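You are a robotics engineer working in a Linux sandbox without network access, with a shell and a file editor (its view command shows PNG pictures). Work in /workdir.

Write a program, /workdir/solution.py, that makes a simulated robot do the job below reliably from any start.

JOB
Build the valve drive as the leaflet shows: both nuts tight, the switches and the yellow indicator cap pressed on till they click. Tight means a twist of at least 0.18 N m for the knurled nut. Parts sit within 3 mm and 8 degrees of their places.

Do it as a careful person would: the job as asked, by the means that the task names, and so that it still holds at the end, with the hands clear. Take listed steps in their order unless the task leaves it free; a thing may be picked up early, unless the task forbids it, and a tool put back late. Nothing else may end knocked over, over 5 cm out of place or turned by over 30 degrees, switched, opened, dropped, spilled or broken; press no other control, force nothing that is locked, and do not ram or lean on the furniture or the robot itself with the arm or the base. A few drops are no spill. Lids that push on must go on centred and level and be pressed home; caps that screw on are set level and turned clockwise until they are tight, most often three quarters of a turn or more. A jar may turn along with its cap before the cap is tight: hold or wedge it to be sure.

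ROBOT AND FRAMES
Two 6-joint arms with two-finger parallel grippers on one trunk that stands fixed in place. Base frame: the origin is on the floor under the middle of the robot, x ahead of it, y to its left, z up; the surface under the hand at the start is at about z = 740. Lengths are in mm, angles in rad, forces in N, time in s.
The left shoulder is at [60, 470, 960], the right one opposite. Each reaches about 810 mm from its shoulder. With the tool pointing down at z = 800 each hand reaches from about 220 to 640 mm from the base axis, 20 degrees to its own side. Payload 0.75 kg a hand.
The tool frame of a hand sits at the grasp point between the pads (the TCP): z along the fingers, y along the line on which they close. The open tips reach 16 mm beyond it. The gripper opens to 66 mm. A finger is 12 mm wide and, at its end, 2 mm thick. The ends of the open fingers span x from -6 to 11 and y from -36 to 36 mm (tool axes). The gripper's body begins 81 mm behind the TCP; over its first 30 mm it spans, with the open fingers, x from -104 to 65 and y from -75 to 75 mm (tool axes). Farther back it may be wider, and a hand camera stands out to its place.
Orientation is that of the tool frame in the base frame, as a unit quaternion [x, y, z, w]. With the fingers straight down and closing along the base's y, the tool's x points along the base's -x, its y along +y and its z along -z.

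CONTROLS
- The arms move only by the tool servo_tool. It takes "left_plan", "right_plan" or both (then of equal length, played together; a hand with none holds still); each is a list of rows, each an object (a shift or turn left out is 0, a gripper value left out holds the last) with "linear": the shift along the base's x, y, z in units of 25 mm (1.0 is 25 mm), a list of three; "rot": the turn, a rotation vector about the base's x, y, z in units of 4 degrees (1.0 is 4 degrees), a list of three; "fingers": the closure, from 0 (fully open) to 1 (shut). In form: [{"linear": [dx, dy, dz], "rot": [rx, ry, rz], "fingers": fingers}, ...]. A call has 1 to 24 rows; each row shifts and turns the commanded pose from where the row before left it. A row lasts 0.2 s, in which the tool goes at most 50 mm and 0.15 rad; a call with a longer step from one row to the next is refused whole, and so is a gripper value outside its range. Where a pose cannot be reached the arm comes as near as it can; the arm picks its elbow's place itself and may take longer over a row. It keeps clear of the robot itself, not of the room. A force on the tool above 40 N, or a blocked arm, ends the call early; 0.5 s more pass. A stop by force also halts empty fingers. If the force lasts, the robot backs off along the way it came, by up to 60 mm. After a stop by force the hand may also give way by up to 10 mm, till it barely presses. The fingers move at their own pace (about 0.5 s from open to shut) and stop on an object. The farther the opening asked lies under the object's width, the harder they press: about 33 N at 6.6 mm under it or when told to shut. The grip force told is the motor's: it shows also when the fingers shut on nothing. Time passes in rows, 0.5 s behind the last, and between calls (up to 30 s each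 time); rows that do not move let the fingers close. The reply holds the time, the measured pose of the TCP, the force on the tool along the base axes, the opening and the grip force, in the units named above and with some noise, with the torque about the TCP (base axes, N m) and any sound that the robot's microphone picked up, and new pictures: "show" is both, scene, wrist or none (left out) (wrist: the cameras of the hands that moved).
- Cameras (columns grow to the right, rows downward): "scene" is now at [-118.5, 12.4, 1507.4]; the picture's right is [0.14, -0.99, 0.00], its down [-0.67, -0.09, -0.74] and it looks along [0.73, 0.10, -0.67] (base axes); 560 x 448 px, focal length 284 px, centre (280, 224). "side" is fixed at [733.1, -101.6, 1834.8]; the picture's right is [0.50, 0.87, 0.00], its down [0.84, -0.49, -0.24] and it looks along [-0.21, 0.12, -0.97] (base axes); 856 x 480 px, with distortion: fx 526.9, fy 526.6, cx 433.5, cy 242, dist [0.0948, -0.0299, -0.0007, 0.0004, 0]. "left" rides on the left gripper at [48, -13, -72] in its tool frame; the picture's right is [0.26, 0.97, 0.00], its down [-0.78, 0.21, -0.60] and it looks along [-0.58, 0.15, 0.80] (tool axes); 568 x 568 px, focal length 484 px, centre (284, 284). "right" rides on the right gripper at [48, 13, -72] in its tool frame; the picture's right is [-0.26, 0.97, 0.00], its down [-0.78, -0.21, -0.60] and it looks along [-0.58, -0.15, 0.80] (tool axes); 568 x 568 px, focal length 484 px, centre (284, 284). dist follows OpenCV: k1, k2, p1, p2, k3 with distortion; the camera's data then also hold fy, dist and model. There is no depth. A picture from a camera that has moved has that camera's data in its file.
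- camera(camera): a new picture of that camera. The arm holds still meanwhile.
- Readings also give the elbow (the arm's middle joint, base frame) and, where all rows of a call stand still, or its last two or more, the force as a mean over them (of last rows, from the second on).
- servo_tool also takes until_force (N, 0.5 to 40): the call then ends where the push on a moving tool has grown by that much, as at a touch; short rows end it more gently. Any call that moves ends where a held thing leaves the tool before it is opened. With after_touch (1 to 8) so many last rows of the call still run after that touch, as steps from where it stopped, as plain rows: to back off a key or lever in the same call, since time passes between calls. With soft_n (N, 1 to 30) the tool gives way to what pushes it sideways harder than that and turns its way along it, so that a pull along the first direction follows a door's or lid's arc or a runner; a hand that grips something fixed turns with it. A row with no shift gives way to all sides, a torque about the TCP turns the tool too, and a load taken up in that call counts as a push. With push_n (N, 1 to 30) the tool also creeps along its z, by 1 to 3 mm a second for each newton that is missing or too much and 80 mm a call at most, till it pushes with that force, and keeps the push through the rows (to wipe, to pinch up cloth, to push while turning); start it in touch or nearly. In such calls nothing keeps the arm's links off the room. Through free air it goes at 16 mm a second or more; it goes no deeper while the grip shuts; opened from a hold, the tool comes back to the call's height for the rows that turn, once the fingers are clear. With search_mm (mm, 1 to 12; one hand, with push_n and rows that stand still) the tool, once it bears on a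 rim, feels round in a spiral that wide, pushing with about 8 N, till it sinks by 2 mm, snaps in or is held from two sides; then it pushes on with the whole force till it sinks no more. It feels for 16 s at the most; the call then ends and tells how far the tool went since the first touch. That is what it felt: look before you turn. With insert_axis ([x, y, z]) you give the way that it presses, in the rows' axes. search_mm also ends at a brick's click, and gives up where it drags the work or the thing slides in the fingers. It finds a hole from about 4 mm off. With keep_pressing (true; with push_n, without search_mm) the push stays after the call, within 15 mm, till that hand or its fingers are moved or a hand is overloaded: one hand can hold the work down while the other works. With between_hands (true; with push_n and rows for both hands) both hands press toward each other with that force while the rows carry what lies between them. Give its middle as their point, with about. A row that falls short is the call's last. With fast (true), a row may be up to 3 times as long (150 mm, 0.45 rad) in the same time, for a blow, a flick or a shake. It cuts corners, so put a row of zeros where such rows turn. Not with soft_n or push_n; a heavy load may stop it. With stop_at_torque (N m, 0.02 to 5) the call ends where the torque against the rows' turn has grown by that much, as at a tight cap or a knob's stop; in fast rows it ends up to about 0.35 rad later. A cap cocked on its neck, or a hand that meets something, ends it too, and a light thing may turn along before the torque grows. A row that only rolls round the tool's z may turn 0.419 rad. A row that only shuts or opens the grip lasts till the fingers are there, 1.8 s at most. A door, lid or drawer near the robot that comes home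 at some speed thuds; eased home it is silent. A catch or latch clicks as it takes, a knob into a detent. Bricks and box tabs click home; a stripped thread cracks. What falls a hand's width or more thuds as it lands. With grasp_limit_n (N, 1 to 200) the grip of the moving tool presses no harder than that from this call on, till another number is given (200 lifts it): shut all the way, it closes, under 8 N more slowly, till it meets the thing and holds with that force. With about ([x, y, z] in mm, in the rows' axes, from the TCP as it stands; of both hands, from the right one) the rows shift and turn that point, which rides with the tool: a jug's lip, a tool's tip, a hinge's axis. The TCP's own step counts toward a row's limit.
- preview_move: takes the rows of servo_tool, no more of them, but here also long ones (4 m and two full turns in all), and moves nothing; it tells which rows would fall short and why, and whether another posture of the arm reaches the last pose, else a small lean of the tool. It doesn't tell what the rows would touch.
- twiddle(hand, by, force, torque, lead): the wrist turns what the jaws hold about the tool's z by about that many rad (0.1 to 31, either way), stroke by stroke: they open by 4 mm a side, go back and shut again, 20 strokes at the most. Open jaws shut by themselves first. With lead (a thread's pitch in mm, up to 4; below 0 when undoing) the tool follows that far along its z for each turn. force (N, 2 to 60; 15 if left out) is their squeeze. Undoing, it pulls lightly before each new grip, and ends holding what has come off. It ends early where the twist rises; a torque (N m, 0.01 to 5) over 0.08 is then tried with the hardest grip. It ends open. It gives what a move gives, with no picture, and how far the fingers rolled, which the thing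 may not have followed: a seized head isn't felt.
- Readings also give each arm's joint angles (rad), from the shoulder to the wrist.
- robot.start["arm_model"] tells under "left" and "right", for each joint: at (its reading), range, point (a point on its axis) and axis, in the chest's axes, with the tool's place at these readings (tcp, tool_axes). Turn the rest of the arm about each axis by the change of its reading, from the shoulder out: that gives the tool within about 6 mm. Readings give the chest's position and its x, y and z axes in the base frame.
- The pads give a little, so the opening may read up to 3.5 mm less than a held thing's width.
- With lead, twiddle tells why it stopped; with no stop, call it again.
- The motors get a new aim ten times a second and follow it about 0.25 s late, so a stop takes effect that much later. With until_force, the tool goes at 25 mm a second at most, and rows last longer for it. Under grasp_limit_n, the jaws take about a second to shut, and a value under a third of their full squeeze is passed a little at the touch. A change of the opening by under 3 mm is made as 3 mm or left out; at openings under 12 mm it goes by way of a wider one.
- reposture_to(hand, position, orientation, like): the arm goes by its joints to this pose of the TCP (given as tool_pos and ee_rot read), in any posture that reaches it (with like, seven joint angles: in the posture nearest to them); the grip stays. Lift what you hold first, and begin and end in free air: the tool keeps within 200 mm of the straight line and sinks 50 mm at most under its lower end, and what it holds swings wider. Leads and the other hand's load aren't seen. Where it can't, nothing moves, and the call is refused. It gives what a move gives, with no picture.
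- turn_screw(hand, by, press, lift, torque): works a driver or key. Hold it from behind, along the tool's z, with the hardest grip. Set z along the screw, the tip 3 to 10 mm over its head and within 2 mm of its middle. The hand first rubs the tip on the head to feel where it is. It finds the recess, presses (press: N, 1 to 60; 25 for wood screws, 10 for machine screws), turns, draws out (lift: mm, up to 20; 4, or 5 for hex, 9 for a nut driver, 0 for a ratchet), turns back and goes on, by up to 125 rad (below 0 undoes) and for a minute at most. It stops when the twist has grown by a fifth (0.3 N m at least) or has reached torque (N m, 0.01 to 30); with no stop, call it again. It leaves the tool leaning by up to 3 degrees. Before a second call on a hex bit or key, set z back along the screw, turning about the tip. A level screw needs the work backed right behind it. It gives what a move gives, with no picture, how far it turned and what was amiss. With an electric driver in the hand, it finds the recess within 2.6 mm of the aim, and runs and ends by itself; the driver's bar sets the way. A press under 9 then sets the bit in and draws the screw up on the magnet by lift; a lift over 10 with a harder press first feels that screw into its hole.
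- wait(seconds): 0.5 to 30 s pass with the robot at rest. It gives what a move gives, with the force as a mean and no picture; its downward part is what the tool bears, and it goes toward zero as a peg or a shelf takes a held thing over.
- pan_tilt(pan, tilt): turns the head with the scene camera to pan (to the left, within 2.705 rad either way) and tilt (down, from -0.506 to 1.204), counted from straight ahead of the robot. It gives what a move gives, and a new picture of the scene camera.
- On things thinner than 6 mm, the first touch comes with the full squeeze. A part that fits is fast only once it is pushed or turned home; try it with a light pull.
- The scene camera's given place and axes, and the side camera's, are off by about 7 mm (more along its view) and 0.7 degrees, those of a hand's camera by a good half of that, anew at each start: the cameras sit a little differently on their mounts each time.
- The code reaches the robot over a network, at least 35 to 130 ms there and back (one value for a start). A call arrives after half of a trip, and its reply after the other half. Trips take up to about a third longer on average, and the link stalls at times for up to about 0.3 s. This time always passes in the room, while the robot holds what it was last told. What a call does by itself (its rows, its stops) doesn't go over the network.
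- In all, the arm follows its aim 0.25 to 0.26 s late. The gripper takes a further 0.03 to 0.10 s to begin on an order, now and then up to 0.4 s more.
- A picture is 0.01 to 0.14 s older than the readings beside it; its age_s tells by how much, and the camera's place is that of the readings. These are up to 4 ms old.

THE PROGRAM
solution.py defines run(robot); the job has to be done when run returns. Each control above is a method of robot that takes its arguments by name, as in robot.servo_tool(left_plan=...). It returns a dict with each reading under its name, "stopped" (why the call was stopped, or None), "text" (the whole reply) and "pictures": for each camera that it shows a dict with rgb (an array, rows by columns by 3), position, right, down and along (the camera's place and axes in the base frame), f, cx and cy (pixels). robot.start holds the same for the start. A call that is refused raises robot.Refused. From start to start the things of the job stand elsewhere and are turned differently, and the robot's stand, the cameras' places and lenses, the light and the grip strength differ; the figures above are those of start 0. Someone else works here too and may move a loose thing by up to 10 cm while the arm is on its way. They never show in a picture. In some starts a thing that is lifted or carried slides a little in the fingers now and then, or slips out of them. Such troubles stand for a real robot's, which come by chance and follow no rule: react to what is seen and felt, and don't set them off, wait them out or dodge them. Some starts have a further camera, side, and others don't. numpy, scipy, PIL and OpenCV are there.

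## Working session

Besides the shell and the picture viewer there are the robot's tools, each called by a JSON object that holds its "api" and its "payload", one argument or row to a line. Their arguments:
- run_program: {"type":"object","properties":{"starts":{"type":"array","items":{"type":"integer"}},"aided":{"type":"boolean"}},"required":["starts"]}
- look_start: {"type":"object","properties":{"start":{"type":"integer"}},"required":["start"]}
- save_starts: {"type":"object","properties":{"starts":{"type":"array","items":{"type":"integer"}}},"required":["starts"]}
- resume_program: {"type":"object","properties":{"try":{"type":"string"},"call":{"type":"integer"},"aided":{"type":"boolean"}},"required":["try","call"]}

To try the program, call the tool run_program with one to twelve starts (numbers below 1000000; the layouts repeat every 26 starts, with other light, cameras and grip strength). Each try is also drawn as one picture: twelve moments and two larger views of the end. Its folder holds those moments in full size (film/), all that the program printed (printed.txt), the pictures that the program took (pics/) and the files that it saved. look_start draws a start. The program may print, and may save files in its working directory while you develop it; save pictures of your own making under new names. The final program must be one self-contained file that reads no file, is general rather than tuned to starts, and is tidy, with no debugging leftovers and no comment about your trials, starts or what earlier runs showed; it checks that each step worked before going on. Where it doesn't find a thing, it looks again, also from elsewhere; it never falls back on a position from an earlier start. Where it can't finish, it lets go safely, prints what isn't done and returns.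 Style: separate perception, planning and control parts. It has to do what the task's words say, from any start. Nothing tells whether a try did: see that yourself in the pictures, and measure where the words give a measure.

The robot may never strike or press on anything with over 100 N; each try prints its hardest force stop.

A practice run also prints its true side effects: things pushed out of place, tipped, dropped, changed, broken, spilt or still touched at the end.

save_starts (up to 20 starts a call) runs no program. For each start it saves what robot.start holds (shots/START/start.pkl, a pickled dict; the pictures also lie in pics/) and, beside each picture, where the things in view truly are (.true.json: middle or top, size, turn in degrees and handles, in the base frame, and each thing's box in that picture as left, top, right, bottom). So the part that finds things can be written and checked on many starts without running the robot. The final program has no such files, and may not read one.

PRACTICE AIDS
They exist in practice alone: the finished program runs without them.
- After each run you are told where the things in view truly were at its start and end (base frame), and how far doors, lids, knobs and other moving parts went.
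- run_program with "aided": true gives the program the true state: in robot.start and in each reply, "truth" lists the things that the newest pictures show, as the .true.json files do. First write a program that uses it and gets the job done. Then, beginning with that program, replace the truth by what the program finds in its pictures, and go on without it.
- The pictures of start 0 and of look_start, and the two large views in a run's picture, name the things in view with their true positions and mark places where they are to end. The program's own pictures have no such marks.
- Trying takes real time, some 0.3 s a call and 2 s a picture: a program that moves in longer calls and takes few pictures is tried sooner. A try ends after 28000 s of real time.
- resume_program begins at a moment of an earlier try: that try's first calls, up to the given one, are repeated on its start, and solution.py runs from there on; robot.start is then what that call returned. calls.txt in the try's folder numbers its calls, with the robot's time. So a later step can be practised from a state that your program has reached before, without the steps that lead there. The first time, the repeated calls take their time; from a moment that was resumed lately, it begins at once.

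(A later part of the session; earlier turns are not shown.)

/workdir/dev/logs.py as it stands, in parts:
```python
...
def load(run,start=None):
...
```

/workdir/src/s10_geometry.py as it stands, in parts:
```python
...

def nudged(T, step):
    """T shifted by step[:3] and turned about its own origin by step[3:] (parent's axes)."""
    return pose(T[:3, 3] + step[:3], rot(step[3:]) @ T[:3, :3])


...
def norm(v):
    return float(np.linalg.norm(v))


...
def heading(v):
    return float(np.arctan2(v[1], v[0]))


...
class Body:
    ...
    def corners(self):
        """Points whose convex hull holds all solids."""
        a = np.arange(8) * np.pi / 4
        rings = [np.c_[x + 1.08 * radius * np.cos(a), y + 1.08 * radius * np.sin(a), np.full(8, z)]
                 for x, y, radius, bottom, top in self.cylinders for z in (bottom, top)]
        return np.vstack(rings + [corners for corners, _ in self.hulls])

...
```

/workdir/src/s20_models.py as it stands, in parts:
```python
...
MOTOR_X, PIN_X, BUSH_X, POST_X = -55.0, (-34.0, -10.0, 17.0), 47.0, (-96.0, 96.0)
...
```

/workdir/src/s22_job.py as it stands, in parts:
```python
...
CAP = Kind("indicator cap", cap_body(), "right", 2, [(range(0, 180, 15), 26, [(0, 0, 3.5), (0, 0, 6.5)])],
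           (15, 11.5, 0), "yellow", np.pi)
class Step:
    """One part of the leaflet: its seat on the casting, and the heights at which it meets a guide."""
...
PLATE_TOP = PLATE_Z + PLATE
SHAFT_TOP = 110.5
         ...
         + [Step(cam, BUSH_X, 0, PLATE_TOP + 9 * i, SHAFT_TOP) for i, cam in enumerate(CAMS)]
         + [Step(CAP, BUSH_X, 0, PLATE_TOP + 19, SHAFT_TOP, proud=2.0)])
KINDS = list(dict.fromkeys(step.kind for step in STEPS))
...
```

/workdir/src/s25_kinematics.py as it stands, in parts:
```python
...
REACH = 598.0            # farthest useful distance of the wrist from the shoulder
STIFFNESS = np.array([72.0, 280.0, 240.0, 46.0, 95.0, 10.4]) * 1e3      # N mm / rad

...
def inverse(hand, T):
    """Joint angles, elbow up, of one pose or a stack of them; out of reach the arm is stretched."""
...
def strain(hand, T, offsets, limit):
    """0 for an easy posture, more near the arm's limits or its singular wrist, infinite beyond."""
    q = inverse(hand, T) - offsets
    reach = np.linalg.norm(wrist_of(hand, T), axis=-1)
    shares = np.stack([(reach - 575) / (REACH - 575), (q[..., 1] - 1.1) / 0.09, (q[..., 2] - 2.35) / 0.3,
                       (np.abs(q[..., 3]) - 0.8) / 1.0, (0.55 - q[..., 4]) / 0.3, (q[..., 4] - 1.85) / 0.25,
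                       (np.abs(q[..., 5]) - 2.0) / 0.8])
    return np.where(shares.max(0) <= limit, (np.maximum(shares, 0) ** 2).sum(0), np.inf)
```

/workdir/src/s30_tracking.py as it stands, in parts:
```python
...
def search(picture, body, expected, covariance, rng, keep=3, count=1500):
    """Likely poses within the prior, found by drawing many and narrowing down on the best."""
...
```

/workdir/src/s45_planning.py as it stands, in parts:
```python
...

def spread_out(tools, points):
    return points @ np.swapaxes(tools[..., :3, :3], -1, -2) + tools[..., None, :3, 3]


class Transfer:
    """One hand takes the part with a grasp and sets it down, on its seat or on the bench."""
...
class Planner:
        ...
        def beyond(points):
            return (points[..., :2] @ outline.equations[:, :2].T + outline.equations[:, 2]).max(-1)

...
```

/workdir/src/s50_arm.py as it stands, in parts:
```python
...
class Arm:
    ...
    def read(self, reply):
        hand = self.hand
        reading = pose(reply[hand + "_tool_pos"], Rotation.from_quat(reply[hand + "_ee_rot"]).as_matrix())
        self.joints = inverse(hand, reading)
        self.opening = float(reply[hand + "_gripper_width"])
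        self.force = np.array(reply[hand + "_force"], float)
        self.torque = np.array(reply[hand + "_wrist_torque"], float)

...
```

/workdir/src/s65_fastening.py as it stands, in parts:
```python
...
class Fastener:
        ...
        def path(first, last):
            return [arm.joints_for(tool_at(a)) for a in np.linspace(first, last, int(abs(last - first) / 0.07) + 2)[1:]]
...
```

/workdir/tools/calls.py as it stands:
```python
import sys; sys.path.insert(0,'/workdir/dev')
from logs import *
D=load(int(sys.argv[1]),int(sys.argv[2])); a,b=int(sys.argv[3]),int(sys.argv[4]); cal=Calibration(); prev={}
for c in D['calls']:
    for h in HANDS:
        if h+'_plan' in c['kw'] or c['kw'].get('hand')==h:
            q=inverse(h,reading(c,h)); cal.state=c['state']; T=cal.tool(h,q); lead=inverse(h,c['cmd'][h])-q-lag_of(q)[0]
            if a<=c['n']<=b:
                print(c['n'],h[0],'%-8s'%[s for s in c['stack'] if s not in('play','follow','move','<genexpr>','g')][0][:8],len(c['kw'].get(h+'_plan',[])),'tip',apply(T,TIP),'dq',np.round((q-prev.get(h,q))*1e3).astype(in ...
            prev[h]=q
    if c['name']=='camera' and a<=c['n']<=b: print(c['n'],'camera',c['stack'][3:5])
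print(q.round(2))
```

```bash
cd /workdir; for s in 10 22 14 23; do echo "--- $s"; awk '/== nut/{f=1} /== switch/{f=0} f' runs/023_start$s/notes.txt | grep -E "stroke|turned|seen|SETBACK|==" | cut -c1-130 | awk '{ if ($3=="seen") {printf "%s seen %s ", $1,$4; for(i=5;i<=8;i++) printf "%s ",$i; printf "\n"} else print}' | head -42; done | cut -c1-118 | head -150
```

```text
--- 10
281 409s == nut
318 seen 0.69 [-0.4 -1.1 -0.7 0.3 
318 466s stroke left 297.00 0.00
320 seen 0.71 [-0.6 0.4 0.1 -0.1 
327 487s turned 297.00 6.62 0.05 [10.1 -8.2 -3.4] [ 0.7  1.1 -0.   0.2  0.1  0. ] 
330 seen 0.67 [-0.2 0.1 -0.4 -0.3 
333 504s turned 297.00 5.15 0.05 [ 6.3 -5.3  0.2] [ 1.7  0.6  0.9 -0.  -0.2  0.2] 
336 seen 0.65 [-0.6 0.2 0.1 0. 
339 521s turned 297.00 4.17 0.05 [ 16.  -11.9  -0.2] [ 1.5  0.5 -0.1 -0.  -0.2  0.1] 
342 529s stroke left 297.00 0.00
344 seen 0.75 [-1.7 -1.2 -1.3 -5.3 
349 544s turned 297.00 1.87 0.06 [ 16.1 -11.6  -2.4] [ 1.7  0.7 -0.5  0.3 -0.2  0.2] 
352 seen 0.67 [-0.8 -0. 1.2 -0.3 
355 560s turned 297.00 2.07 -0.00 [ 5.6 -4.5 -3.1] [ 1.4  0.9 -1.4  0.1 -0.3 -0. ] 
358 seen 0.67 [-0.7 -0.2 0.2 -0. 
361 577s turned 297.00 1.28 0.03 [11.8 -8.2  0.1] [ 1.1  1.  -0.1  0.2 -0.1 -0. ] 
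364 585s stroke left 297.00 0.00
366 seen 0.75 [-1.8 -0.9 -0.8 -4.7 
374 603s turned 297.00 0.00 0.04 [ 4.  -2.6 -6.1] [-0.2  1.3 -1.4  0.6  0.4  0.4] 
377 seen 0.75 [-1.1 -1.6 -0.7 0.6 
384 619s turned 115.69 0.00 -0.29 [-1.1  1.8  0.3] [-1.8  1.7 -1.7  0.6  0.8  0. ] stopped in row 14 (left hand): the 
395 632s turned 31.39 0.00 -0.36 [ 6.7 -4.8  2.6] [-1.2 -0.6 -0.5 -0.1  0.4  0. ] stopped in row 4 (left hand): the to
399 seen 0.67 [-0.7 -1. -0.3 0.6 
404 seen 0.70 [-0.5 0.3 -0.2 -0.2 
404 642s == nut
424 seen 0.75 [-0.3 0.6 0.7 -0.2 
424 669s stroke right 297.00 0.00
426 seen 0.60 [-0.8 0.6 -0.1 -0.2 
431 688s turned 297.00 7.08 0.05 [14.  12.9 -2.6] [ 1.5 -0.6 -0.9 -0.  -0.3  0.2] 
434 seen 0.71 [-0.7 0.6 0.2 -0.4 
437 704s turned 297.00 6.27 0.05 [16.8 16.6  0.1] [ 1.3  0.   0.5  0.1 -0.4  0.1] 
440 seen 0.74 [-0.7 0.4 -0. -0.4 
444 721s turned 297.00 5.21 0.08 [3.1 3.2 1. ] [ 1.1 -1.6  0.5 -0.2 -0.2  0.5] 
447 728s stroke right 297.00 0.00
449 seen 0.75 [-0.5 0.7 -0.2 -0.2 
454 744s turned 297.00 3.95 0.05 [14.9 13.4 -2.4] [ 1.3 -1.3 -0.3  0.1 -0.5  0.4] 
457 seen 0.74 [-0.7 0.5 0. -0.3 
460 760s turned 297.00 2.94 0.03 [10.3 10.5 -0.8] [ 0.8 -1.6 -0.  -0.3 -0.3  0.4] 
463 seen 0.65 [-0.7 0.6 0.3 -0.3 
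467 777s turned 297.00 2.26 0.02 [14.1 13.3 -0.2] [ 1.  -0.5  0.1  0.3 -0.3  0.3] 
470 784s stroke right 297.00 0.00
472 seen 0.76 [-0.6 0.6 -0.3 -0.1 
--- 22
250 342s == nut
271 seen 0.72 [ 0.3 -0.2 -0.4 
271 368s stroke right 297.00 0.00
273 seen 0.76 [-0.2 -0.8 0.4 0.3 
278 385s turned 297.00 7.16 0.06 [ 7.   7.5 -3.8] [ 0.1 -0.2  0.3  0.2 -0.1  0.4] 
281 seen 0.57 [-0.4 -0.7 0.2 0.2 
285 403s turned 297.00 6.37 0.07 [9.6 9.3 0.2] [-0.4 -1.3  0.7 -0.1  0.2  0.3] 
288 seen 0.58 [-0. -0.2 0.2 0.6 
292 421s turned 297.00 5.54 0.04 [ 6.8  6.1 -0.1] [-0.4 -2.   0.  -0.3  0.5  0.3] 
295 429s stroke right 297.00 0.00
297 seen 0.80 [-0. -0.4 -0. 0.3 
303 444s turned 297.00 4.50 0.01 [ 7.4  6.7 -1.3] [ 0.  -0.7  0.3  0.   0.1 -0. ] 
306 seen 0.56 [-0. -0.4 -0. 0.2 
311 464s turned 297.00 3.42 0.05 [ 4.   4.5 -4.9] [-0.2 -0.6  1.1  0.3  0.3  0.3] 
314 seen 0.56 [ 0.1 -0. 0.2 
319 482s turned 297.00 2.54 0.05 [ 5.3  5.  -0.2] [-0.2 -0.1  0.1  0.4  0.2 -0.1] 
322 490s stroke right 297.00 0.00
324 seen 0.71 [ 0. -0.3 -0.2 
329 505s turned 297.00 1.30 0.04 [ 8.6  8.  -0.2] [ 0.1 -1.  -0.   0.1  0.4 -0. ] 
332 seen 0.56 [ 0. -0.3 0.1 
335 517s turned 127.01 0.32 -0.27 [-0.5  0.   1.6] [ 0.2 -0.4 -0.4 -0.1  0.4  0. ] stopped in row 18 (right hand): the
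343 527s turned 25.21 0.00 -0.18 [1.5 2.4 2. ] [ 1.1 -0.9 -0.2 -0.3 -0.   0. ] stopped in row 3 (right hand): the torq
347 seen 0.71 [-0.2 0.4 -0.5 2.7 
353 538s turned 26.62 0.00 -0.13 [4.8 6.  3.4] [ 2.5 -1.1 -0.3 -0.5 -0.1  0. ] stopped in row 4 (right hand): the torq
362 549s turned 28.59 0.00 -0.18 [1.3 1.5 3.6] [-2.4 -0.2  0.5 -0.4  0.3 -0. ] stopped in row 4 (right hand): the torq
371 560s turned 29.27 0.00 -0.03 [3.1 3.6 2.2] [ 1.7 -0.8 -0.1 -0.3 -0.   0. ] stopped in row 4 (right hand): the torq
381 572s turned 29.39 0.00 -0.07 [7.6 7.3 4.6] [ 1.8 -0.9 -0.9 -0.4 -0.   0. ] stopped in row 4 (right hand): the torq
391 584s turned 29.51 0.00 -0.15 [3.7 5.5 1.9] [ 0.2 -0.6 -0.1 -0.4  0.1 -0. ] stopped in row 4 (right hand): the torq
395 seen 0.73 [-0.7 0.7 -0.7 2.9 
401 596s turned 30.77 0.00 -0.08 [5.7 6.1 2.2] [ 2.7 -1.1  0.3 -0.4 -0.1  0. ] stopped in row 4 (right hand): the torq
411 608s turned 31.24 0.00 -0.02 [6.  6.1 2.7] [ 1.9 -1.2 -0.1 -0.5 -0.1  0. ] stopped in row 4 (right hand): the torq
421 620s turned 31.70 0.00 -0.14 [3.2 4.3 4.9] [-2.1 -0.1 -0.1 -0.5  0.4 -0. ] stopped in row 4 (right hand): the torq
430 631s turned 32.40 0.00 -0.12 [5.4 6.  3.1] [-0.2 -0.6 -0.2 -0.4  0.   0. ] stopped in row 5 (right hand): the torq
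440 643s turned 32.51 0.00 -0.15 [5.2 3.2 2.8] [ 2.  -1.1  0.1 -0.3  0.   0. ] stopped in row 4 (right hand): the torq
444 649s stroke right 297.00 0.00
446 seen 0.75 [-0. -0.4 -0.1 0.3 
453 seen 0.67 [ 0.1 -0.3 0. 
453 658s == nut
474 seen 0.63 [ 0.9 -1.3 1. 
474 686s stroke right 51.00 48.00
477 seen 0.62 [ 1.1 -0.9 1.6 
481 695s turned 51.00 7.20 -0.13 [ -9.3 -12.5   1. ] [ 1.8 -1.3 -1.2  0.4  0.2 -0.3] 
--- 14
242 319s == nut
262 seen 0.65 [-0.1 0.1 -0.1 -0.2 
262 345s stroke left 297.00 0.00
266 seen 0.72 [-0.3 -0.2 0.2 0.1 
272 368s turned 297.00 7.20 0.01 [ 3.3 -3.5 -4.8] [ 0.1 -0.  -0.5  0.2 -0.2  0.3] 
275 seen 0.69 [-0.3 -0.3 -0.1 -0.2 
280 386s turned 297.00 6.09 0.02 [ 11.4 -12.2  -1.3] [-0.8  0.1  0.   0.  -0.3  0.3] 
283 seen 0.69 [-0.3 0.1 -0.4 0.1 
286 403s turned 297.00 4.67 0.02 [ 12.5 -12.5   0.1] [-1.  -0.  -0.3  0.1 -0.2  0.3] 
289 410s stroke left 297.00 0.00
291 seen 0.69 [-0.5 -0.1 0.5 0.2 
296 425s turned 297.00 4.15 0.08 [ 11.4 -10.7  -3.8] [-0.7  0.2 -0.7  0.3 -0.1  0.3] 
299 seen 0.74 [-0.6 0.1 -0.2 -0.1 
302 441s turned 297.00 2.89 0.01 [ 10.9 -12.2   0.4] [-0.1  0.1  0.5  0.2 -0.2  0.2] 
305 seen 0.69 [-0.3 -0. -0. 0.1 
308 457s turned 297.00 1.83 -0.00 [ 10.2 -10.   -0.1] [-0.1 -0.   0.5  0.1 -0.1  0.3] 
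311 464s stroke left 297.00 0.00
313 seen 0.71 [-0.7 -0.3 0.3 0.1 
318 478s turned 297.00 1.11 0.03 [ 13.4 -13.1  -3.4] [-0.8  0.3 -1.   0.2 -0.2  0.3] 
321 seen 0.75 [-0.3 0.2 0.1 -0.2 
327 495s turned 160.19 0.22 -0.46 [-0.4  0.5  0. ] [-0.  -0.1  0.  -0.1  0.2 -0. ] stopped in row 21 (left hand): the 
331 seen 0.69 [-0.5 0.2 -0.1 -0.2 
337 506s turned 29.91 0.00 -0.19 [ 2.1 -1.5  1.6] [-0.1  1.2 -0.1  0.3  0.5 -0. ] stopped in row 4 (left hand): the to
347 518s turned 31.62 0.00 -0.16 [ 1.5 -1.   3.1] [ 0.2  2.5 -0.2  0.3  0.3 -0. ] stopped in row 4 (left hand): the to
358 530s turned 31.94 0.00 -0.04 [ 4.8 -4.9  2.3] [-0.8 -1.8  0.3 -0.3  0.5  0. ] stopped in row 4 (left hand): the to
367 540s turned 33.50 0.00 -0.04 [ 4.7 -4.1  3.2] [-0.5 -0.4  0.1 -0.1  0.4  0. ] stopped in row 5 (left hand): the to
375 549s turned 34.33 0.00 -0.03 [-3.5  3.5  0.1] [-0.4 -0.7 -0.  -0.   0.4  0. ] stopped in row 5 (left hand): the to
379 seen 0.73 [-0.3 0.1 -0.2 -0.2 
386 561s turned 34.90 0.00 0.07 [ 7.8 -7.3  4.5] [-0.5 -1.  -0.2  0.1  0.1 -0. ] stopped in row 4 (left hand): the tor
397 574s turned 34.80 0.00 -0.09 [ 1.9 -1.7  1.9] [-0.5 -0.5  0.9 -0.1  0.1  0. ] stopped in row 4 (left hand): the to
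405 seen 0.74 [-0.5 -0.1 0. 0.2 
405 581s == nut
409 589s SETBACK the nut is not where it was
448 seen 0.67 [ 0.7 1.1 0.5 
448 639s stroke left 63.00 44.00
450 seen 0.66 [ 0. 1.7 1.1 
456 650s turned 63.00 7.20 -0.08 [ 2.3 -1.1  2.8] [ 0.6 -0.5  3.1  0.2 -0.6 -0.3] 
461 657s SETBACK the fingers did not close on the nut
464 seen 0.73 [ 3.4 -10.5 -1.1 
464 660s SETBACK the nut is not in its place
476 672s SETBACK the left hand was stopped on its way
479 676s SETBACK the left hand was stopped on its way
--- 23
218 306s == nut
239 seen 0.64 [ 0.3 -0.2 -0.6 
239 334s stroke left 297.00 0.00
243 seen 0.73 [-0.2 -0.5 -0.3 0. 
248 358s turned 297.00 6.39 0.06 [ 5.4 -7.2 -1.6] [-0.6 -0.7  0.1  0.  -0.3  0.3] 
251 seen 0.67 [-0.1 -0.5 0.2 0. 
254 375s turned 297.00 5.58 0.06 [ 3.8 -5.9 -1.9] [-1.1 -0.3 -0.7  0.3 -0.1 -0.2] 
257 seen 0.64 [-0.3 -0.2 -0.3 0.2 
260 392s turned 297.00 4.26 -0.00 [ 3.2 -4.5  0.8] [-0.5 -0.2  0.8  0.1 -0.1 -0.1] 
263 399s stroke left 297.00 0.00
265 seen 0.72 [ 0.3 -0.4 0.1 
270 414s turned 297.00 3.37 0.01 [ 6.1 -8.2 -4.3] [-0.6 -0.5  0.2  0.1 -0.1  0.2] 
273 seen 0.73 [-0.1 -0.2 0. -0.2 
276 431s turned 297.00 2.37 0.03 [ 4.6 -6.2 -0.7] [-0.  -0.7 -0.3  0.4 -0.1  0. ] 
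279 seen 0.65 [-0.4 -0.3 -0.2 -0. 
282 449s turned 297.00 1.15 -0.00 [ 4.8 -7.5  0.9] [-0.8 -0.6 -0.1  0.4 -0.1  0. ] 
285 455s stroke left 297.00 0.00
287 seen 0.73 [-0.1 -0.5 0.3 0.3 
292 470s turned 297.00 0.45 0.06 [ 4.6 -7.1 -9.6] [-0.5 -0.3 -1.   0.3  0.2 -0.1] 
295 seen 0.72 [-0.2 -0.2 -0.4 -0.3 
```

```bash
cd /workdir; for s in 22 14 10; do echo "--- $s"; grep snug runs/023_start$s/notes.txt | head -42 | awk '{printf "%s:%s/%s ", int($4),$5,$NF} END{print ""}'; done; echo; awk '/686s stroke/{f=1} f' runs/023_start22/notes.txt | cut -c1-150 | head -20; cat runs/024_start23/notes.txt | tail -8 | cut -c1-150
```

```text
--- 22
4:0.10/23.90 8:-0.07/23.60 12:0.13/23.20 4:0.19/24.70 8:0.28/24.70 12:0.19/24.30 16:0.04/23.90 4:0.28/25.10 8:0.24/24.70 12:0.16/24.70 16:0.11/24.30 4:0.26/24.70 8:0.25/24.70 12:0.22/24.70 16:0.14/24.30 4:0.24/24.70 8:0.23/24.70 12:0.15/24.70 16:0.10/24.30 4:0.34/24.70 8:0.23/24.70 12:0.21/24.70 16:0.21/24.30 20:0.04/23.90 4:0.33/24.70 8:0.23/25.10 12:0.25/24.70 16:0.12/24.30 4:0.33/24.70 8:0.37/25.10 12:0.19/24.70 16:0.16/24.30 20:0.09/24.30 4:0.35/24.70 8:0.31/25.10 12:0.22/24.70 16:0.17/24.70 20:0.12/24.30 4:0.38/24.70 8:0.32/24.70 12:0.26/24.70 16:0.12/24.70 
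--- 14
4:0.05/24.80 8:0.04/24.80 12:0.03/24.80 4:0.27/24.90 8:0.26/24.90 12:0.16/24.80 16:0.12/24.30 4:0.31/24.80 8:0.31/24.90 12:0.22/24.80 16:0.16/24.60 20:0.05/24.20 4:0.30/24.80 8:0.28/24.90 12:0.18/24.80 16:0.19/24.80 20:0.09/24.30 4:0.36/24.80 8:0.31/24.90 12:0.25/24.90 16:0.14/24.80 4:0.34/24.80 8:0.30/24.90 12:0.14/24.90 4:0.38/24.80 8:0.35/24.80 12:0.29/24.90 16:0.17/24.80 20:0.14/24.50 4:0.40/24.60 8:0.29/24.80 12:0.28/24.90 16:0.21/24.80 20:0.19/24.50 24:0.07/24.10 4:0.43/24.50 
--- 10
4:0.00/24.80 8:0.07/24.80 12:-0.01/24.80 4:0.04/23.70 8:0.04/23.30 12:0.00/23.30 4:0.29/24.80 8:0.25/24.80 12:0.20/24.60 16:0.08/24.20 4:0.44/24.60 4:0.03/23.10 8:0.01/23.10 12:0.00/23.10 4:0.31/24.80 8:0.24/24.80 12:0.13/24.60 4:0.36/24.60 8:0.36/24.80 12:0.23/24.80 16:0.21/24.80 20:0.13/24.40 4:0.40/24.40 8:0.33/24.80 12:0.29/24.80 16:0.23/24.80 20:0.13/24.60 4:0.35/24.40 8:0.36/24.70 12:0.35/24.80 16:0.26/24.80 20:0.18/24.70 24:-0.06/23.90 4:0.47/24.30 

474 686s stroke right 51.00 48.00
477 688s casting False 0.76 18.92 [ 1.7 -0.4  0.8  0.1 -0.2 -0.2]
477 688s seen 0.62 [ 1.1 -0.9  1.6 -0.   0.6 -0. ]
481 695s turned 51.00 7.20 -0.13 [ -9.3 -12.5   1. ] [ 1.8 -1.3 -1.2  0.4  0.2 -0.3] 
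486 705s turned 51.00 7.02 -0.21 [ -9.3 -12.2   1.1] [ 2.2 -1.3 -1.2  0.6  0.2 -0.2] 
490 713s turned 51.00 6.85 -0.17 [-11.5 -14.3   3.3] [ 2.  -1.2 -0.4  0.8  0.4 -0.3] 
493 718s casting False 0.71 37.87 [ 1.6  0.2  1.4  0.2  0.1 -0.3]
493 718s seen 0.18 [ 0.9 -1.   1.9  0.3  0.2  0. ]
493 718s SETBACK the nut is not seen on its post
495 720s casting False 0.81 13.22 [ 1.6 -0.2  1.   0.1 -0.1 -0.3]
495 720s seen 0.60 [ 1.1 -0.8  1.6  0.   0.7  0. ]
495 720s stroke right 51.00 48.00
497 722s casting False 0.81 19.00 [ 1.5 -0.2  1.   0.1 -0.1 -0.3]
497 722s seen 0.60 [ 1.  -0.7  1.2 -0.   0.6 -0. ]
501 729s turned 51.00 7.20 -0.22 [-0.2 -2.5 -0.8] [ 2.5 -1.4 -0.   0.8 -0.  -0.3] 
505 736s turned 51.00 7.02 -0.31 [-13.8 -16.1   3.3] [ 1.6 -0.9 -0.9  0.6  0.6 -0.8] 
510 746s turned 51.00 6.85 -0.26 [-12.8 -14.8   3.6] [ 0.3 -1.  -1.1  0.6  0.5 -0.5] 
513 751s casting False 0.70 36.58 [ 1.6 -0.1  1.2  0.2  0.1 -0.3]
513 751s seen 0.19 [ 0.8 -1.1  1.2  0.4  0.3  0. ]
513 751s SETBACK the nut is not seen on its post
54 80s casting False 0.00 0.00 [0. 0. 0. 0. 0. 0.]
54 80s seen 0.63 [ 0.5  0.   0.7 -0.1  0.2 -0. ]
58 85s touch [-0.1 -0.7 10.4] [(835.0, 7.0)]
59 90s r [-2.5  1.7  8.4] [(835.0, -178.0)] 
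60 96s r [-0.7  2.  10.6] [(834.0, -30.0)] 
61 101s r [-1.4  1.7 10. ] [(833.0, 138.0)] 
62 106s r [-2.2  1.5  8.9] [(833.0, -47.0)] 
65 110s end [(833.0, -47.0)]
```

```bash
cd /workdir; python3 tools/shots.py 23 23 $(python3 - <<'E'
import pickle
D=pickle.load(open('/workdir/runs/023_start23/log.pkl','rb')) if False else None
E
echo 243,295) 1 2 x; grep -n -B3 -A12 "slipped" runs/023_start23/notes.txt | cut -c1-150 | head -40; grep -c slipped runs/023_*/notes.txt; grep -h "in hand" runs/023_*/notes.txt | awk '{print}' | python3 -c "
import sys,re,numpy as np
n=0
for l in sys.stdin:
    m=re.search(r'\[(.*)\]',l)
    n+=1
    if m:
        v=np.array(m.group(1).split(),float)
        if np.linalg.norm(v[:3])>3.5 or np.abs(v[3:]).max()>7: print(l.strip())
print(n)
"
```

```text
554-970 1439s in hand 0.63 [-1.9 -0.6  0.7  0.5  1.8 -1.8] 21.80
555-972 1443s in hand 0.66 [-2.6 -0.9  3.7 -2.6  4.6 -3.9] 21.80
556-972 1443s casting False 0.53 57.96 [-1.3 -0.1 -1.  -0.1  0.1  0.3]
557:973 1444s SETBACK the orange cam slipped out of the fingers
558-999 1483s surprise [  5.6  16.3 -30.6  -0.   17.3   0. ]
559-1058 1564s SETBACK the orange cam was not found
560-1126 1658s SETBACK the orange cam was not found
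561-1194 1752s SETBACK the orange cam was not found
562-1197 1757s surprise [  1.2  16.6 -35.9  -1.3  18.2  -2.3]
563-1264 1849s SETBACK the orange cam was not found
564-1279 1870s surprise [ -1.  -15.2  29.7   1.1 -20.3  -2.7]
565-1334 1948s SETBACK the orange cam was not found
566-1365 1994s surprise [ -3.4  14.1 -29.4   1.   18.5  -5.1]
567-1395 2035s surprise [ -0.6  17.7 -30.8   4.7  17.1  -7.2]
568-1406 2048s SETBACK the orange cam was not found
569-1437 2093s surprise [ -2.7 -20.8  38.5  -1.6 -19.5   0.1]
runs/023_start10/notes.txt:0
runs/023_start14/notes.txt:1
runs/023_start18/notes.txt:0
runs/023_start2/notes.txt:0
runs/023_start22/notes.txt:0
runs/023_start23/notes.txt:1
runs/023_start4/notes.txt:0
runs/023_start5/notes.txt:0
87 127s in hand 0.47 [ 7.3  0.2 -2.5  0.7 38.6  0.1] 9.90
93 133s in hand 0.38 [ 7.3  0.2 -2.4  0.6 38.5  0.1] 9.80
98 140s in hand 0.48 [ 7.3  0.3 -2.5  0.4 38.5  0.1] 9.80
103 147s in hand 0.25 [ 7.3  0.2 -2.5  0.5 38.4  0.1] 9.80
108 152s in hand 0.28 [ 7.2  0.3 -2.3  0.4 38.1  0.1] 9.90
114 160s in hand 0.42 [ 7.4  0.2 -2.5  0.5 38.3  0.1] 9.90
121 168s in hand 0.28 [ 7.3  0.2 -2.5  0.4 38.2  0.1] 9.90
128 182s in hand 0.48 [ 7.1  0.3 -2.   0.4 37.7  0.1] 9.90
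170 242s in hand 0.87 [ 5.   0.1 -1.   0.5 21.2  0. ] 9.90
563 918s in hand 0.92 [ 2.7  0.1  3.1 -0.1  1.5  0.2] 26.80
692 1024s in hand 0.82 [ 1.3 -0.2  0.8  0.4  7.2  0.1] 27.00
972 1443s in hand 0.66 [-2.6 -0.9  3.7 -2.6  4.6 -3.9] 21.80
300
```

```bash
cd /workdir; sed -n 545,557p runs/023_start23/notes.txt | cut -c1-150; python3 tools/calls.py 23 23 962 974 | cut -c1-230; grep -n "in hand" runs/023_start23/notes.txt | awk -F'in hand' '{print $1 $2}' | python3 -c "
import sys,re,numpy as np
for l in sys.stdin:
    m=re.search(r'\[(.*)\]',l)
    if m:
        v=np.array(m.group(1).split(),float)
        if np.linalg.norm(v[:3])>2.2 or np.abs(v[3:]).max()>4: print(l.strip())
"; grep -l "38.6" runs/023*/notes.txt; grep -l "21.2" runs/023*/notes.txt; ls runs/023_start23 runs/023_start23/film | head -30
```

```text
955 1417s aim 0 [-0.9 -0.  36.5 -0.3 -0.3 -0.1]
956 1419s lower 22.70 [-1.   1.1 23.4  0.1 -0.   0.1] [ 0.3 -0.2  2.9] 
957 1421s lower -2.00 [-0.5  0.6 -1.2  0.1  0.3 -0.1] [ 0.  -0.7  6.5] 
961 1425s casting True 0.64 181.78 [ 0.1  0.2 -0.2  0.   0.2  0. ]
961 1425s seen 0.87 [-0.9  0.6 -0.9 -0.1 -0.4 -1. ]
961 1425s == orange cam
961 1425s transfer right True lean 40.14 [ 420.5 -237.9  747.7]
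965 1433s look [-4.7  2.2  0.5 -0.8  0.4  0.9] 0.72
968 1437s closed 21.80 23.00 [ 0.1  0.7 -0.8  0.   0.2  0.1]
970 1439s in hand 0.63 [-1.9 -0.6  0.7  0.5  1.8 -1.8] 21.80
972 1443s in hand 0.66 [-2.6 -0.9  3.7 -2.6  4.6 -3.9] 21.80
972 1443s casting False 0.53 57.96 [-1.3 -0.1 -1.  -0.1  0.1  0.3]
973 1444s SETBACK the orange cam slipped out of the fingers
962 l travel   14 tip [294.2 482.4 995.5] dq [ -780 -1197  1232    27    13  -550] lead [ 9  0  0  2  2 10] F [6 0 1] 65.9  
963 r sync     0 tip [ 292.1 -478.8  997.2] dq [-2 -5  8  0  0  0] lead [ 0  7 -8 -1 -2 -3] F [0 1 0] 65.8  
964 r travel   13 tip [ 406.8 -232.7  788.5] dq [  958   875   -94 -1081  -620  2263] lead [  2  13 -10   0   3  -5] F [-3 -5  3] 65.8  
965 camera ['inspect', 'pick']
966 r pick     2 tip [ 406.6 -231.6  778.3] dq [  5  33  -9 -19  -3  11] lead [ 1  9 -4 -1 -4 -5] F [-4 -4  4] 31.8  
967 r pick     4 tip [ 415.1 -235.7  751.2] dq [-27  78 -16 -71 -44  69] lead [-4 14 -5 -8 -2  3] F [-3 -4  4] 31.8  
968 r grip     1 tip [ 415.8 -235.1  750.9] dq [-1  2 -2 -3 -2  0] lead [-3 12 -3 -6  1  3] F [-4 -5  4] 21.8  
969 r pick     5 tip [ 415.7 -234.8  779.7] dq [  0 -82  11  67  26 -95] lead [-3 -9  4  2  4 -1] F [ 5  5 -6] 21.8  
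970 camera ['pick', 'bring']
971 r travel   15 tip [483.3  96.  877.6] dq [   72   409 -1190   901   -67 -1863] lead [  2  19 -12  -2  -6   3] F [ -8 -12   1] 21.8  
972 camera ['look_down', 'bring_over']
973 r travel   4 tip [479.8  96.2 878.9] dq [  27  -30   77 -149  -64  182] lead [  1 -15   4 -10  -6  10] F [0 0 1] 0.0 stopped in row 4 (right hand): the held thing left the tool; the comma 
974 r sync     0 tip [479.4  95.8 878.4] dq [ 0  0  0  4  3 -1] lead [-1  1 -1 -5 -4  0] F [ 2  4 -3] 0.0  
[-0.  -0.4  2.1 -0.   1.4 -0. ]
555:972 1443s  0.66 [-2.6 -0.9  3.7 -2.6  4.6 -3.9] 21.80
runs/023_start10/notes.txt
runs/023_start14/notes.txt
runs/023_start22/notes.txt
runs/023_start10/notes.txt
runs/023_start14/notes.txt
runs/023_start2/notes.txt
runs/023_start22/notes.txt
runs/023_start4/notes.txt
runs/023_start23:
calls.txt
film
film.png
log.pkl
notes.txt
pics
printed.txt
solution.py

runs/023_start23/film:
00_0s.png
01_48s.png
02_131s.png
03_209s.png
04_328s.png
05_507s.png
06_770s.png
07_948s.png
08_1174s.png
09_1450s.png
10_1982s.png
11_2243s.png
```

```bash
cd /workdir; grep -H "in hand" runs/023_*/notes.txt | python3 -c "
import sys,re,numpy as np
for l in sys.stdin:
    m=re.search(r'\[(.*)\]',l)
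    if m:
        v=np.array(m.group(1).split(),float)
        if np.linalg.norm(v[:3])>2.6 or np.abs(v[3:]).max()>5: print(l.strip()[9:])
"; sed -n '/== white gear/,/== yellow gear/p' runs/023_start10/notes.txt | cut -c1-130 | grep -v "casting True" | head -50
```

```text
start10/notes.txt:87 127s in hand 0.47 [ 7.3  0.2 -2.5  0.7 38.6  0.1] 9.90
start10/notes.txt:93 133s in hand 0.38 [ 7.3  0.2 -2.4  0.6 38.5  0.1] 9.80
start10/notes.txt:98 140s in hand 0.48 [ 7.3  0.3 -2.5  0.4 38.5  0.1] 9.80
start10/notes.txt:103 147s in hand 0.25 [ 7.3  0.2 -2.5  0.5 38.4  0.1] 9.80
start10/notes.txt:108 152s in hand 0.28 [ 7.2  0.3 -2.3  0.4 38.1  0.1] 9.90
start10/notes.txt:114 160s in hand 0.42 [ 7.4  0.2 -2.5  0.5 38.3  0.1] 9.90
start10/notes.txt:121 168s in hand 0.28 [ 7.3  0.2 -2.5  0.4 38.2  0.1] 9.90
start10/notes.txt:128 182s in hand 0.48 [ 7.1  0.3 -2.   0.4 37.7  0.1] 9.90
start10/notes.txt:170 242s in hand 0.87 [ 5.   0.1 -1.   0.5 21.2  0. ] 9.90
start10/notes.txt:563 918s in hand 0.92 [ 2.7  0.1  3.1 -0.1  1.5  0.2] 26.80
start10/notes.txt:587 950s in hand 0.77 [ 0.7  0.2  2.6 -0.   0.2  0.6] 10.80
start18/notes.txt:173 236s in hand 0.80 [-0.6  1.8  1.7 -0.5  5.5  0.7] 16.50
start2/notes.txt:692 1024s in hand 0.82 [ 1.3 -0.2  0.8  0.4  7.2  0.1] 27.00
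start23/notes.txt:972 1443s in hand 0.66 [-2.6 -0.9  3.7 -2.6  4.6 -3.9] 21.80
69 100s == white gear
69 100s transfer left True lean 7.99 [438.3 236.6 752.6]
71 104s look [-1.5 -4.9  0.1  0.  -0.4  0. ] 0.95
74 110s closed 9.90 11 [ 1.  -0.4  0.6 -0.1 -0.1 -0. ]
76 111s in hand 0.87 [ 0.4  0.1  0.2 -0.3 -0.5  0. ] 9.90
78 115s in hand 0.65 [ 0.2  0.2  0.9  0.1 -0.1 -0. ] 9.80
79 116s lower 43.00 [-0.4  1.2 44.3  0.1  0.3  0.1] [ 15.  -12.6  -1.1] 
80 116s in hand 0.42 [ 0.3  0.2  0.6  0.1 -0.  -0. ] 9.80
81 118s aim 0 [ 0.5  0.5 42.8 -0.  -0.1  0. ]
82 120s lower 30.00 [ 0.5  1.1 32.7  0.3 -0.2  0.1] [ 1.1 -1.6  9.3] 
83 122s lower -2.00 [ 5.5  6.3 28.7  2.  -1.4  0.3] [-7.8  7.  26. ] 
84 123s helped [ 5.8  6.3 28.5  2.  -1.2  0.3] [-1.6 -0.3 11.7]
85 125s lower 48.00 [-1.9  0.3 47.5 -0.1  0.  -0. ] [ 2.6 -1.5 -4.7] 
86 127s lower 43.00 [ 0.2  0.7 44.2  0.1 -0.  -0.1] [ 2.3 -2.5  3.3] 
87 127s in hand 0.47 [ 7.3  0.2 -2.5  0.7 38.6  0.1] 9.90
88 128s aim 1 [ 0.2  0.7 43.7  0.1 -0.  -0.2]
89 129s lower 30.00 [ 1.7  2.7 36.8  0.7 -0.3  0.2] [-3.   1.8  8. ] 
90 130s helped [ 2.1  3.2 36.3  0.8 -0.3  0.2] [-0.4 -0.6 10.1]
91 132s lower 48.00 [-0.5 -0.7 47.3 -0.1  0.1  0.1] [ 1.3 -0.5 -3.8] 
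92 133s lower 43.00 [-0.8 -0.5 41.2  0.1 -0.   0.1] [ 14.5 -12.4  -1.7] 
93 133s in hand 0.38 [ 7.3  0.2 -2.4  0.6 38.5  0.1] 9.80
93 133s aim 2 [-1.1 -1.5 41.2 -0.  -0.1  0.2]
94 136s lower 30.00 [ 1.4  2.2 38.1  0.8 -0.3 -0.1] [-6.1  6.2  7.6] 
95 137s helped [ 1.6  2.3 38.   0.9 -0.1 -0.2] [-3.6  3.4  9. ]
96 139s lower 48.00 [-0.3 -0.6 47.1 -0.1  0.2 -0. ] [ 0.7 -1.6 -4.5] 
97 140s lower 43.00 [ 0.6  0.5 43.1  0.1 -0.2  0.3] [-12.   10.    0.5] 
98 140s in hand 0.48 [ 7.3  0.3 -2.5  0.4 38.5  0.1] 9.80
98 140s aim 3 [ 1.3  1.  43.1 -0.  -0.2  0.4]
99 142s lower 30.00 [ 1.8  2.4 36.2  0.6 -0.5 -0.2] [ 2.9 -2.6  7.9] 
100 144s helped [ 2.   2.7 36.   0.7 -0.4 -0.3] [-5.4  3.2  9.8]
101 145s lower 48.00 [ 0.  -0.8 48.3  0.1  0.1  0.1] [ 4.5 -3.4 -4.4] 
102 147s lower 43.00 [-0.3  0.2 43.1  0.1 -0.  -0. ] [ 2.2 -2.1  3. ] 
103 147s in hand 0.25 [ 7.3  0.2 -2.5  0.5 38.4  0.1] 9.80
103 147s aim 4 [-1.3  1.1 43.  -0.  -0.1  0. ]
104 149s lower 30.00 [ 2.3  3.1 36.5  0.9 -0.4 -0.3] [ 4.3 -4.3  7.9] 
105 150s helped [ 2.6  3.3 36.2  1.  -0.4 -0.3] [ 0.7 -1.9 10.5]
106 151s lower 48.00 [ 0.3 -0.8 47.3 -0.1  0.2  0. ] [ 0.6 -1.1 -4.5] 
107 152s lower 43.00 [-0.9  1.2 43.3  0.1  0.1  0. ] [ 15.  -14.2  -1.8] 
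108 152s in hand 0.28 [ 7.2  0.3 -2.3  0.4 38.1  0.1] 9.90
109 154s aim 5 [ 0.2 -1.3 43.   0.1  0.1 -0. ]
110 156s lower 30.00 [ 2.9  2.6 37.4  0.9 -0.5 -0.1] [ 4.4 -5.3  8.4] 
111 157s helped [ 3.   2.7 37.3  0.9 -0.5 -0.1] [ 0.8 -1.3  9.3]
112 159s lower 48.00 [-0.6 -0.4 47.5 -0.2  0.4  0.1] [ 0.3 -0.5 -4.5] 
113 160s lower 43.00 [-0.3  1.8 45.1  0.4 -0.   0.1] [-1.7 -0.1  1.6] 
114 160s in hand 0.42 [ 7.4  0.2 -2.5  0.5 38.3  0.1] 9.90
116 163s aim 6 [ 1.6  1.4 43.  -0.5  0.1 -0.1]
117 164s lower 30.00 [ 2.1  2.7 35.3  0.8 -0.4  0.2] [ 12.9 -10.3   7.4] 
118 165s helped [ 2.2  2.8 35.2  0.9 -0.3  0.2] [ 1.3 -1.5 10.3]
119 167s lower 48.00 [-0.7 -1.9 47.  -0.2  0.2  0.1] [ 0.1  0.1 -5.1] 
120 168s lower 43.00 [-0.4 -0.  43.3  0.1  0.1  0.1] [ 15.7 -13.9  -2.1] 
```

```bash
cd /workdir; python3 - <<'E'
import sys; sys.path.insert(0,'dev')
from logs import *
import collections,re
for s in (2,4,5,10,14,18,22,23):
    D=load(23,s); cnt=collections.Counter(); ex={}
    for c in D['calls']:
        t=c['r'].get('text','')
        for line in t.split('\n'):
            if 'reach' in line or 'short' in line:
                k=re.sub(r'[-\d.]+(, [-\d.]+)*','#',line)[:150]; cnt[k]+=1; ex.setdefault(k,[]).append((c['n'],[x for x in c['stack'] if x not in('play','follow','move','g')][0],re.findall(r'([\d.]+) mm',line)))
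    for k,v in cnt.items(): print(s,v,k,ex[k][:4])
    F=D['final']; c=F['cal']['state'][24:26]
    print(s,{k:(np.round(T[:2,3]),round(heading(T[:3,0])/DEG)) for k,T in F['trays'].items()},c.round(), F['leaflet'][:2,3].round(), round(heading(F['leaflet'][:3,0])/DEG))
print([k for k in D['calls'][5]['r']])
E
```

```text
2 12 right hand out of reach, approached as far as the arm can: row # (row #: the arm would meet the robot's body; short by # mm and # rad) [(607, 'travel', ['43.0']), (610, 'travel', ['17.0']), (612, 'set_down', ['7.0']), (614, 'set_down', ['4.0'])]
2 14 left hand out of reach, approached as far as the arm can: row # (row #: the arm would meet the robot's body; short by # mm and # rad) [(693, 'travel', ['8.0']), (695, 'set_down', ['9.0']), (696, 'set_down', ['4.0']), (713, 'travel', ['45.0'])]
2 1 left hand out of reach, approached as far as the arm can: row # (row #: joint # at its end (# is at the shoulder); short by # mm and # rad) [(776, 'pick', ['4.0'])]
2 {'left': (array([404., 407.]), 0), 'right': (array([ 411., -152.]), 0)} [406. 131.] [617. 149.] -3
4 {'left': (array([548., 251.]), 0), 'right': (array([ 569., -293.]), 1)} [540.  -4.] [734.  51.] 3
5 {'left': (array([507., 415.]), 0), 'right': (array([ 514., -144.]), 0)} [516.  66.] [705. 157.] 0
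10 1 right hand out of reach, approached as far as the arm can: row # (row #: the arm can't take that pose from this posture; short by # mm and # rad) [(532, 'grip', ['0.0'])]
10 {'left': (array([518., 310.]), 0), 'right': (array([ 522., -244.]), -1)} [483.  34.] [737.  47.] -6
14 {'left': (array([548., 341.]), 15), 'right': (array([ 567., -206.]), -1)} [564.  86.] [785.  81.] 1
18 {'left': (array([563., 253.]), 0), 'right': (array([ 566., -300.]), 0)} [580.  10.] [770. -19.] -10
22 {'left': (array([549., 240.]), 13), 'right': (array([ 574., -293.]), 1)} [519. -41.] [753.  36.] 9
23 {'left': (array([476., 350.]), 0), 'right': (array([ 465., -197.]), 0)} [440. 110.] [682. 126.] -2
['stopped', 'text', 'taken', 'truth']
```

```bash
cd /workdir; cp -r src /tmp/src_before_025; cp solution.py dev/exp_roll.py; python3 - <<'E'
import re
def sub(f,a,b,n=1):
    s=open(f).read(); assert s.count(a)>=1,(f,a); assert n!=1 or s.count(a)==1,(f,a,s.count(a)); open(f,'w').write(s.replace(a,b))
# geometry
sub('src/s10_geometry.py','''def nudged(T, step):''','''def spread_out(poses, points):
    """The points under each pose of a stack."""
    return points @ np.swapaxes(poses[..., :3, :3], -1, -2) + poses[..., None, :3, 3]


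def nudged(T, step):''')
sub('src/s45_planning.py','''def spread_out(tools, points):
    return points @ np.swapaxes(tools[..., :3, :3], -1, -2) + tools[..., None, :3, 3]


''','')
# deck
sub('src/s25_kinematics.py','''STIFFNESS =''','''DECK_FRONT, DECK_TOP = 186.0, 842.0      # the robot's own body, with a margin
OUTERMOST = np.array([(64, 26, -71), (64, -26, -71), (64, 26, -97), (64, -26, -97), (34, 75, -80), (34, -75, -80),
                      (-24, 75, -80), (-24, -75, -80), (-108, 26, -99), (-108, -26, -99), (-108, 26, -140),
                      (-108, -26, -140), (30, 35, -140), (30, -35, -140), (35, 0, -180), (35, 0, -225)], float)
STIFFNESS =''')
sub('src/s25_kinematics.py','''    shares = np.stack([(reach - 575) / (REACH - 575), (q[..., 1] - 1.1) / 0.09, (q[..., 2] - 2.35) / 0.3,
                       (np.abs(q[..., 3]) - 0.8) / 1.0, (0.55 - q[..., 4]) / 0.3, (q[..., 4] - 1.85) / 0.25,
                       (np.abs(q[..., 5]) - 2.0) / 0.8])''','''    corners = spread_out(T, OUTERMOST)
    off_deck = np.maximum(corners[..., 0] - DECK_FRONT, corners[..., 2] - DECK_TOP).min(-1)
    shares = np.stack([(reach - 575) / (REACH - 575), (q[..., 1] - 1.1) / 0.09, (q[..., 2] - 2.35) / 0.3,
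                       (np.abs(q[..., 3]) - 0.8) / 1.0, (0.55 - q[..., 4]) / 0.3, (q[..., 4] - 1.85) / 0.25,
                       (np.abs(q[..., 5]) - 2.0) / 0.8, (30 - off_deck) / 22])''')
sub('src/s25_kinematics.py','''more near the arm's limits or its singular wrist, infinite beyond."""''','''more near the arm's limits, its singular wrist or the robot's body, infinite beyond."""''')
sub('src/s22_job.py','Step(CAP, BUSH_X, 0, PLATE_TOP + 19, SHAFT_TOP, proud=2.0)','Step(CAP, BUSH_X, 0, SHAFT_TOP - 8.2, SHAFT_TOP, proud=2.0)')
E
grep -n "DECK" src/*.py | head -20; python3 tools/calls.py 23 2 770 778 | cut -c1-200; python3 - <<'E'
import sys; sys.path.insert(0,'/workdir/dev')
from logs import *
D=load(23,2); c=[c for c in D['calls'] if c['n']==776][0]; print([l for l in c['r']['text'].split('\n') if 'reach' in l]); print(inverse('left',c['cmd']['left']).round(2).tolist())
E
```

```text
src/s20_models.py:69:DECK = 24.0
src/s20_models.py:85:        body.circle(x, y, DECK + 0.65, 3.5, 16, 1.5)
src/s20_models.py:87:    body.circle(MOTOR_X, 0, 28.7, 15.6, 40, 0.7).circle(MOTOR_X, 0, DECK, 16, 40, 0.5)
src/s20_models.py:90:        body.circle(x, 0, shoulder - 0.2, 4, 12).circle(x, 0, DECK, 4, 12)
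src/s20_models.py:95:    body.circle(BUSH_X, 0, DECK, 10.5, 24)
src/s20_models.py:98:        body.circle(x, 0, DECK, 3.8, 12).circle(x, 0, POST_TOP - 1.2, 3.8, 12, 0.5)
src/s22_job.py:82:PLATE_Z = DECK + 52
src/s22_job.py:86:STEPS = ([Step(MOTOR, MOTOR_X, 0, DECK, RING_TOP)]
src/s22_job.py:89:         + [Step(SLEEVE, x, 0, DECK, POST_TOP) for x in POST_X]
src/s25_kinematics.py:11:DECK_FRONT, DECK_TOP = 186.0, 842.0      # the robot's own body, with a margin
src/s25_kinematics.py:78:    off_deck = np.maximum(corners[..., 0] - DECK_FRONT, corners[..., 2] - DECK_TOP).min(-1)
770 l pick     24 tip [256.9 189.4 830.2] dq [ -11   47  -53   10   79 -570] lead [ 122   75  224 -324 -199 2390] F [ 1 -8 -4] 36.9  
771 l pick     7 tip [255.1 182.5 818.9] dq [ -1  -3  35 -36 -99 578] lead [ 162  155  158 -338  -62 2440] F [ 1 -7 -2] 36.9  
772 l pick     24 tip [265.8 189.6 809. ] dq [ -22   57  -26   -8   32 -527] lead [ 117  105  205 -357 -179 2422] F [ 0 -5  0] 36.9  
773 l pick     7 tip [264.5 192.3 800.2] dq [ -6   1  31 -20 -53 285] lead [ 156  193  145 -401  -93 2771] F [ 1 -4  1] 36.9  
774 l settle   7 tip [277.4 179.8 812.9] dq [-248    6 -236  542  121 -982] lead [  90   28  263 -219 -424 2498] F [-1  4 -2] 36.9  
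775 l settle   6 tip [310.8 200.4 846. ] dq [-273 -217  170  337 -233 -472] lead [  45   13  322  104 -549 2125] F [ 5 -7 -3] 36.9  
776 l pick     24 tip [328.8 187.9 884.8] dq [  105   -71   -35  -299    28 -1449] lead [  256    25   491 -1029  -532  4202] F [ 6 -7 -2] 36.9  
777 l pick     12 tip [303.5 183.  866.5] dq [ 235   13  143 -455  -82 1810] lead [ 390  335  113 -378  142 3750] F [1 0 2] 36.9  
778 l sync     0 tip [297.6 180.4 861.7] dq [ 20   6  15 -18 -16   7] lead [ 370  329   98 -360  158 3743] F [ 0 -1  3] 36.9  
[-0.  -0.4  2.1 -0.1  1.4 -0.1]
['left hand out of reach, approached as far as the arm can: row 14 (row 14: joint 6 at its end (1 is at the shoulder); short by 4.0 mm and 0.122 rad)']
[1.17, 0.13, 2.49, -1.28, 0.32, 1.15]
```

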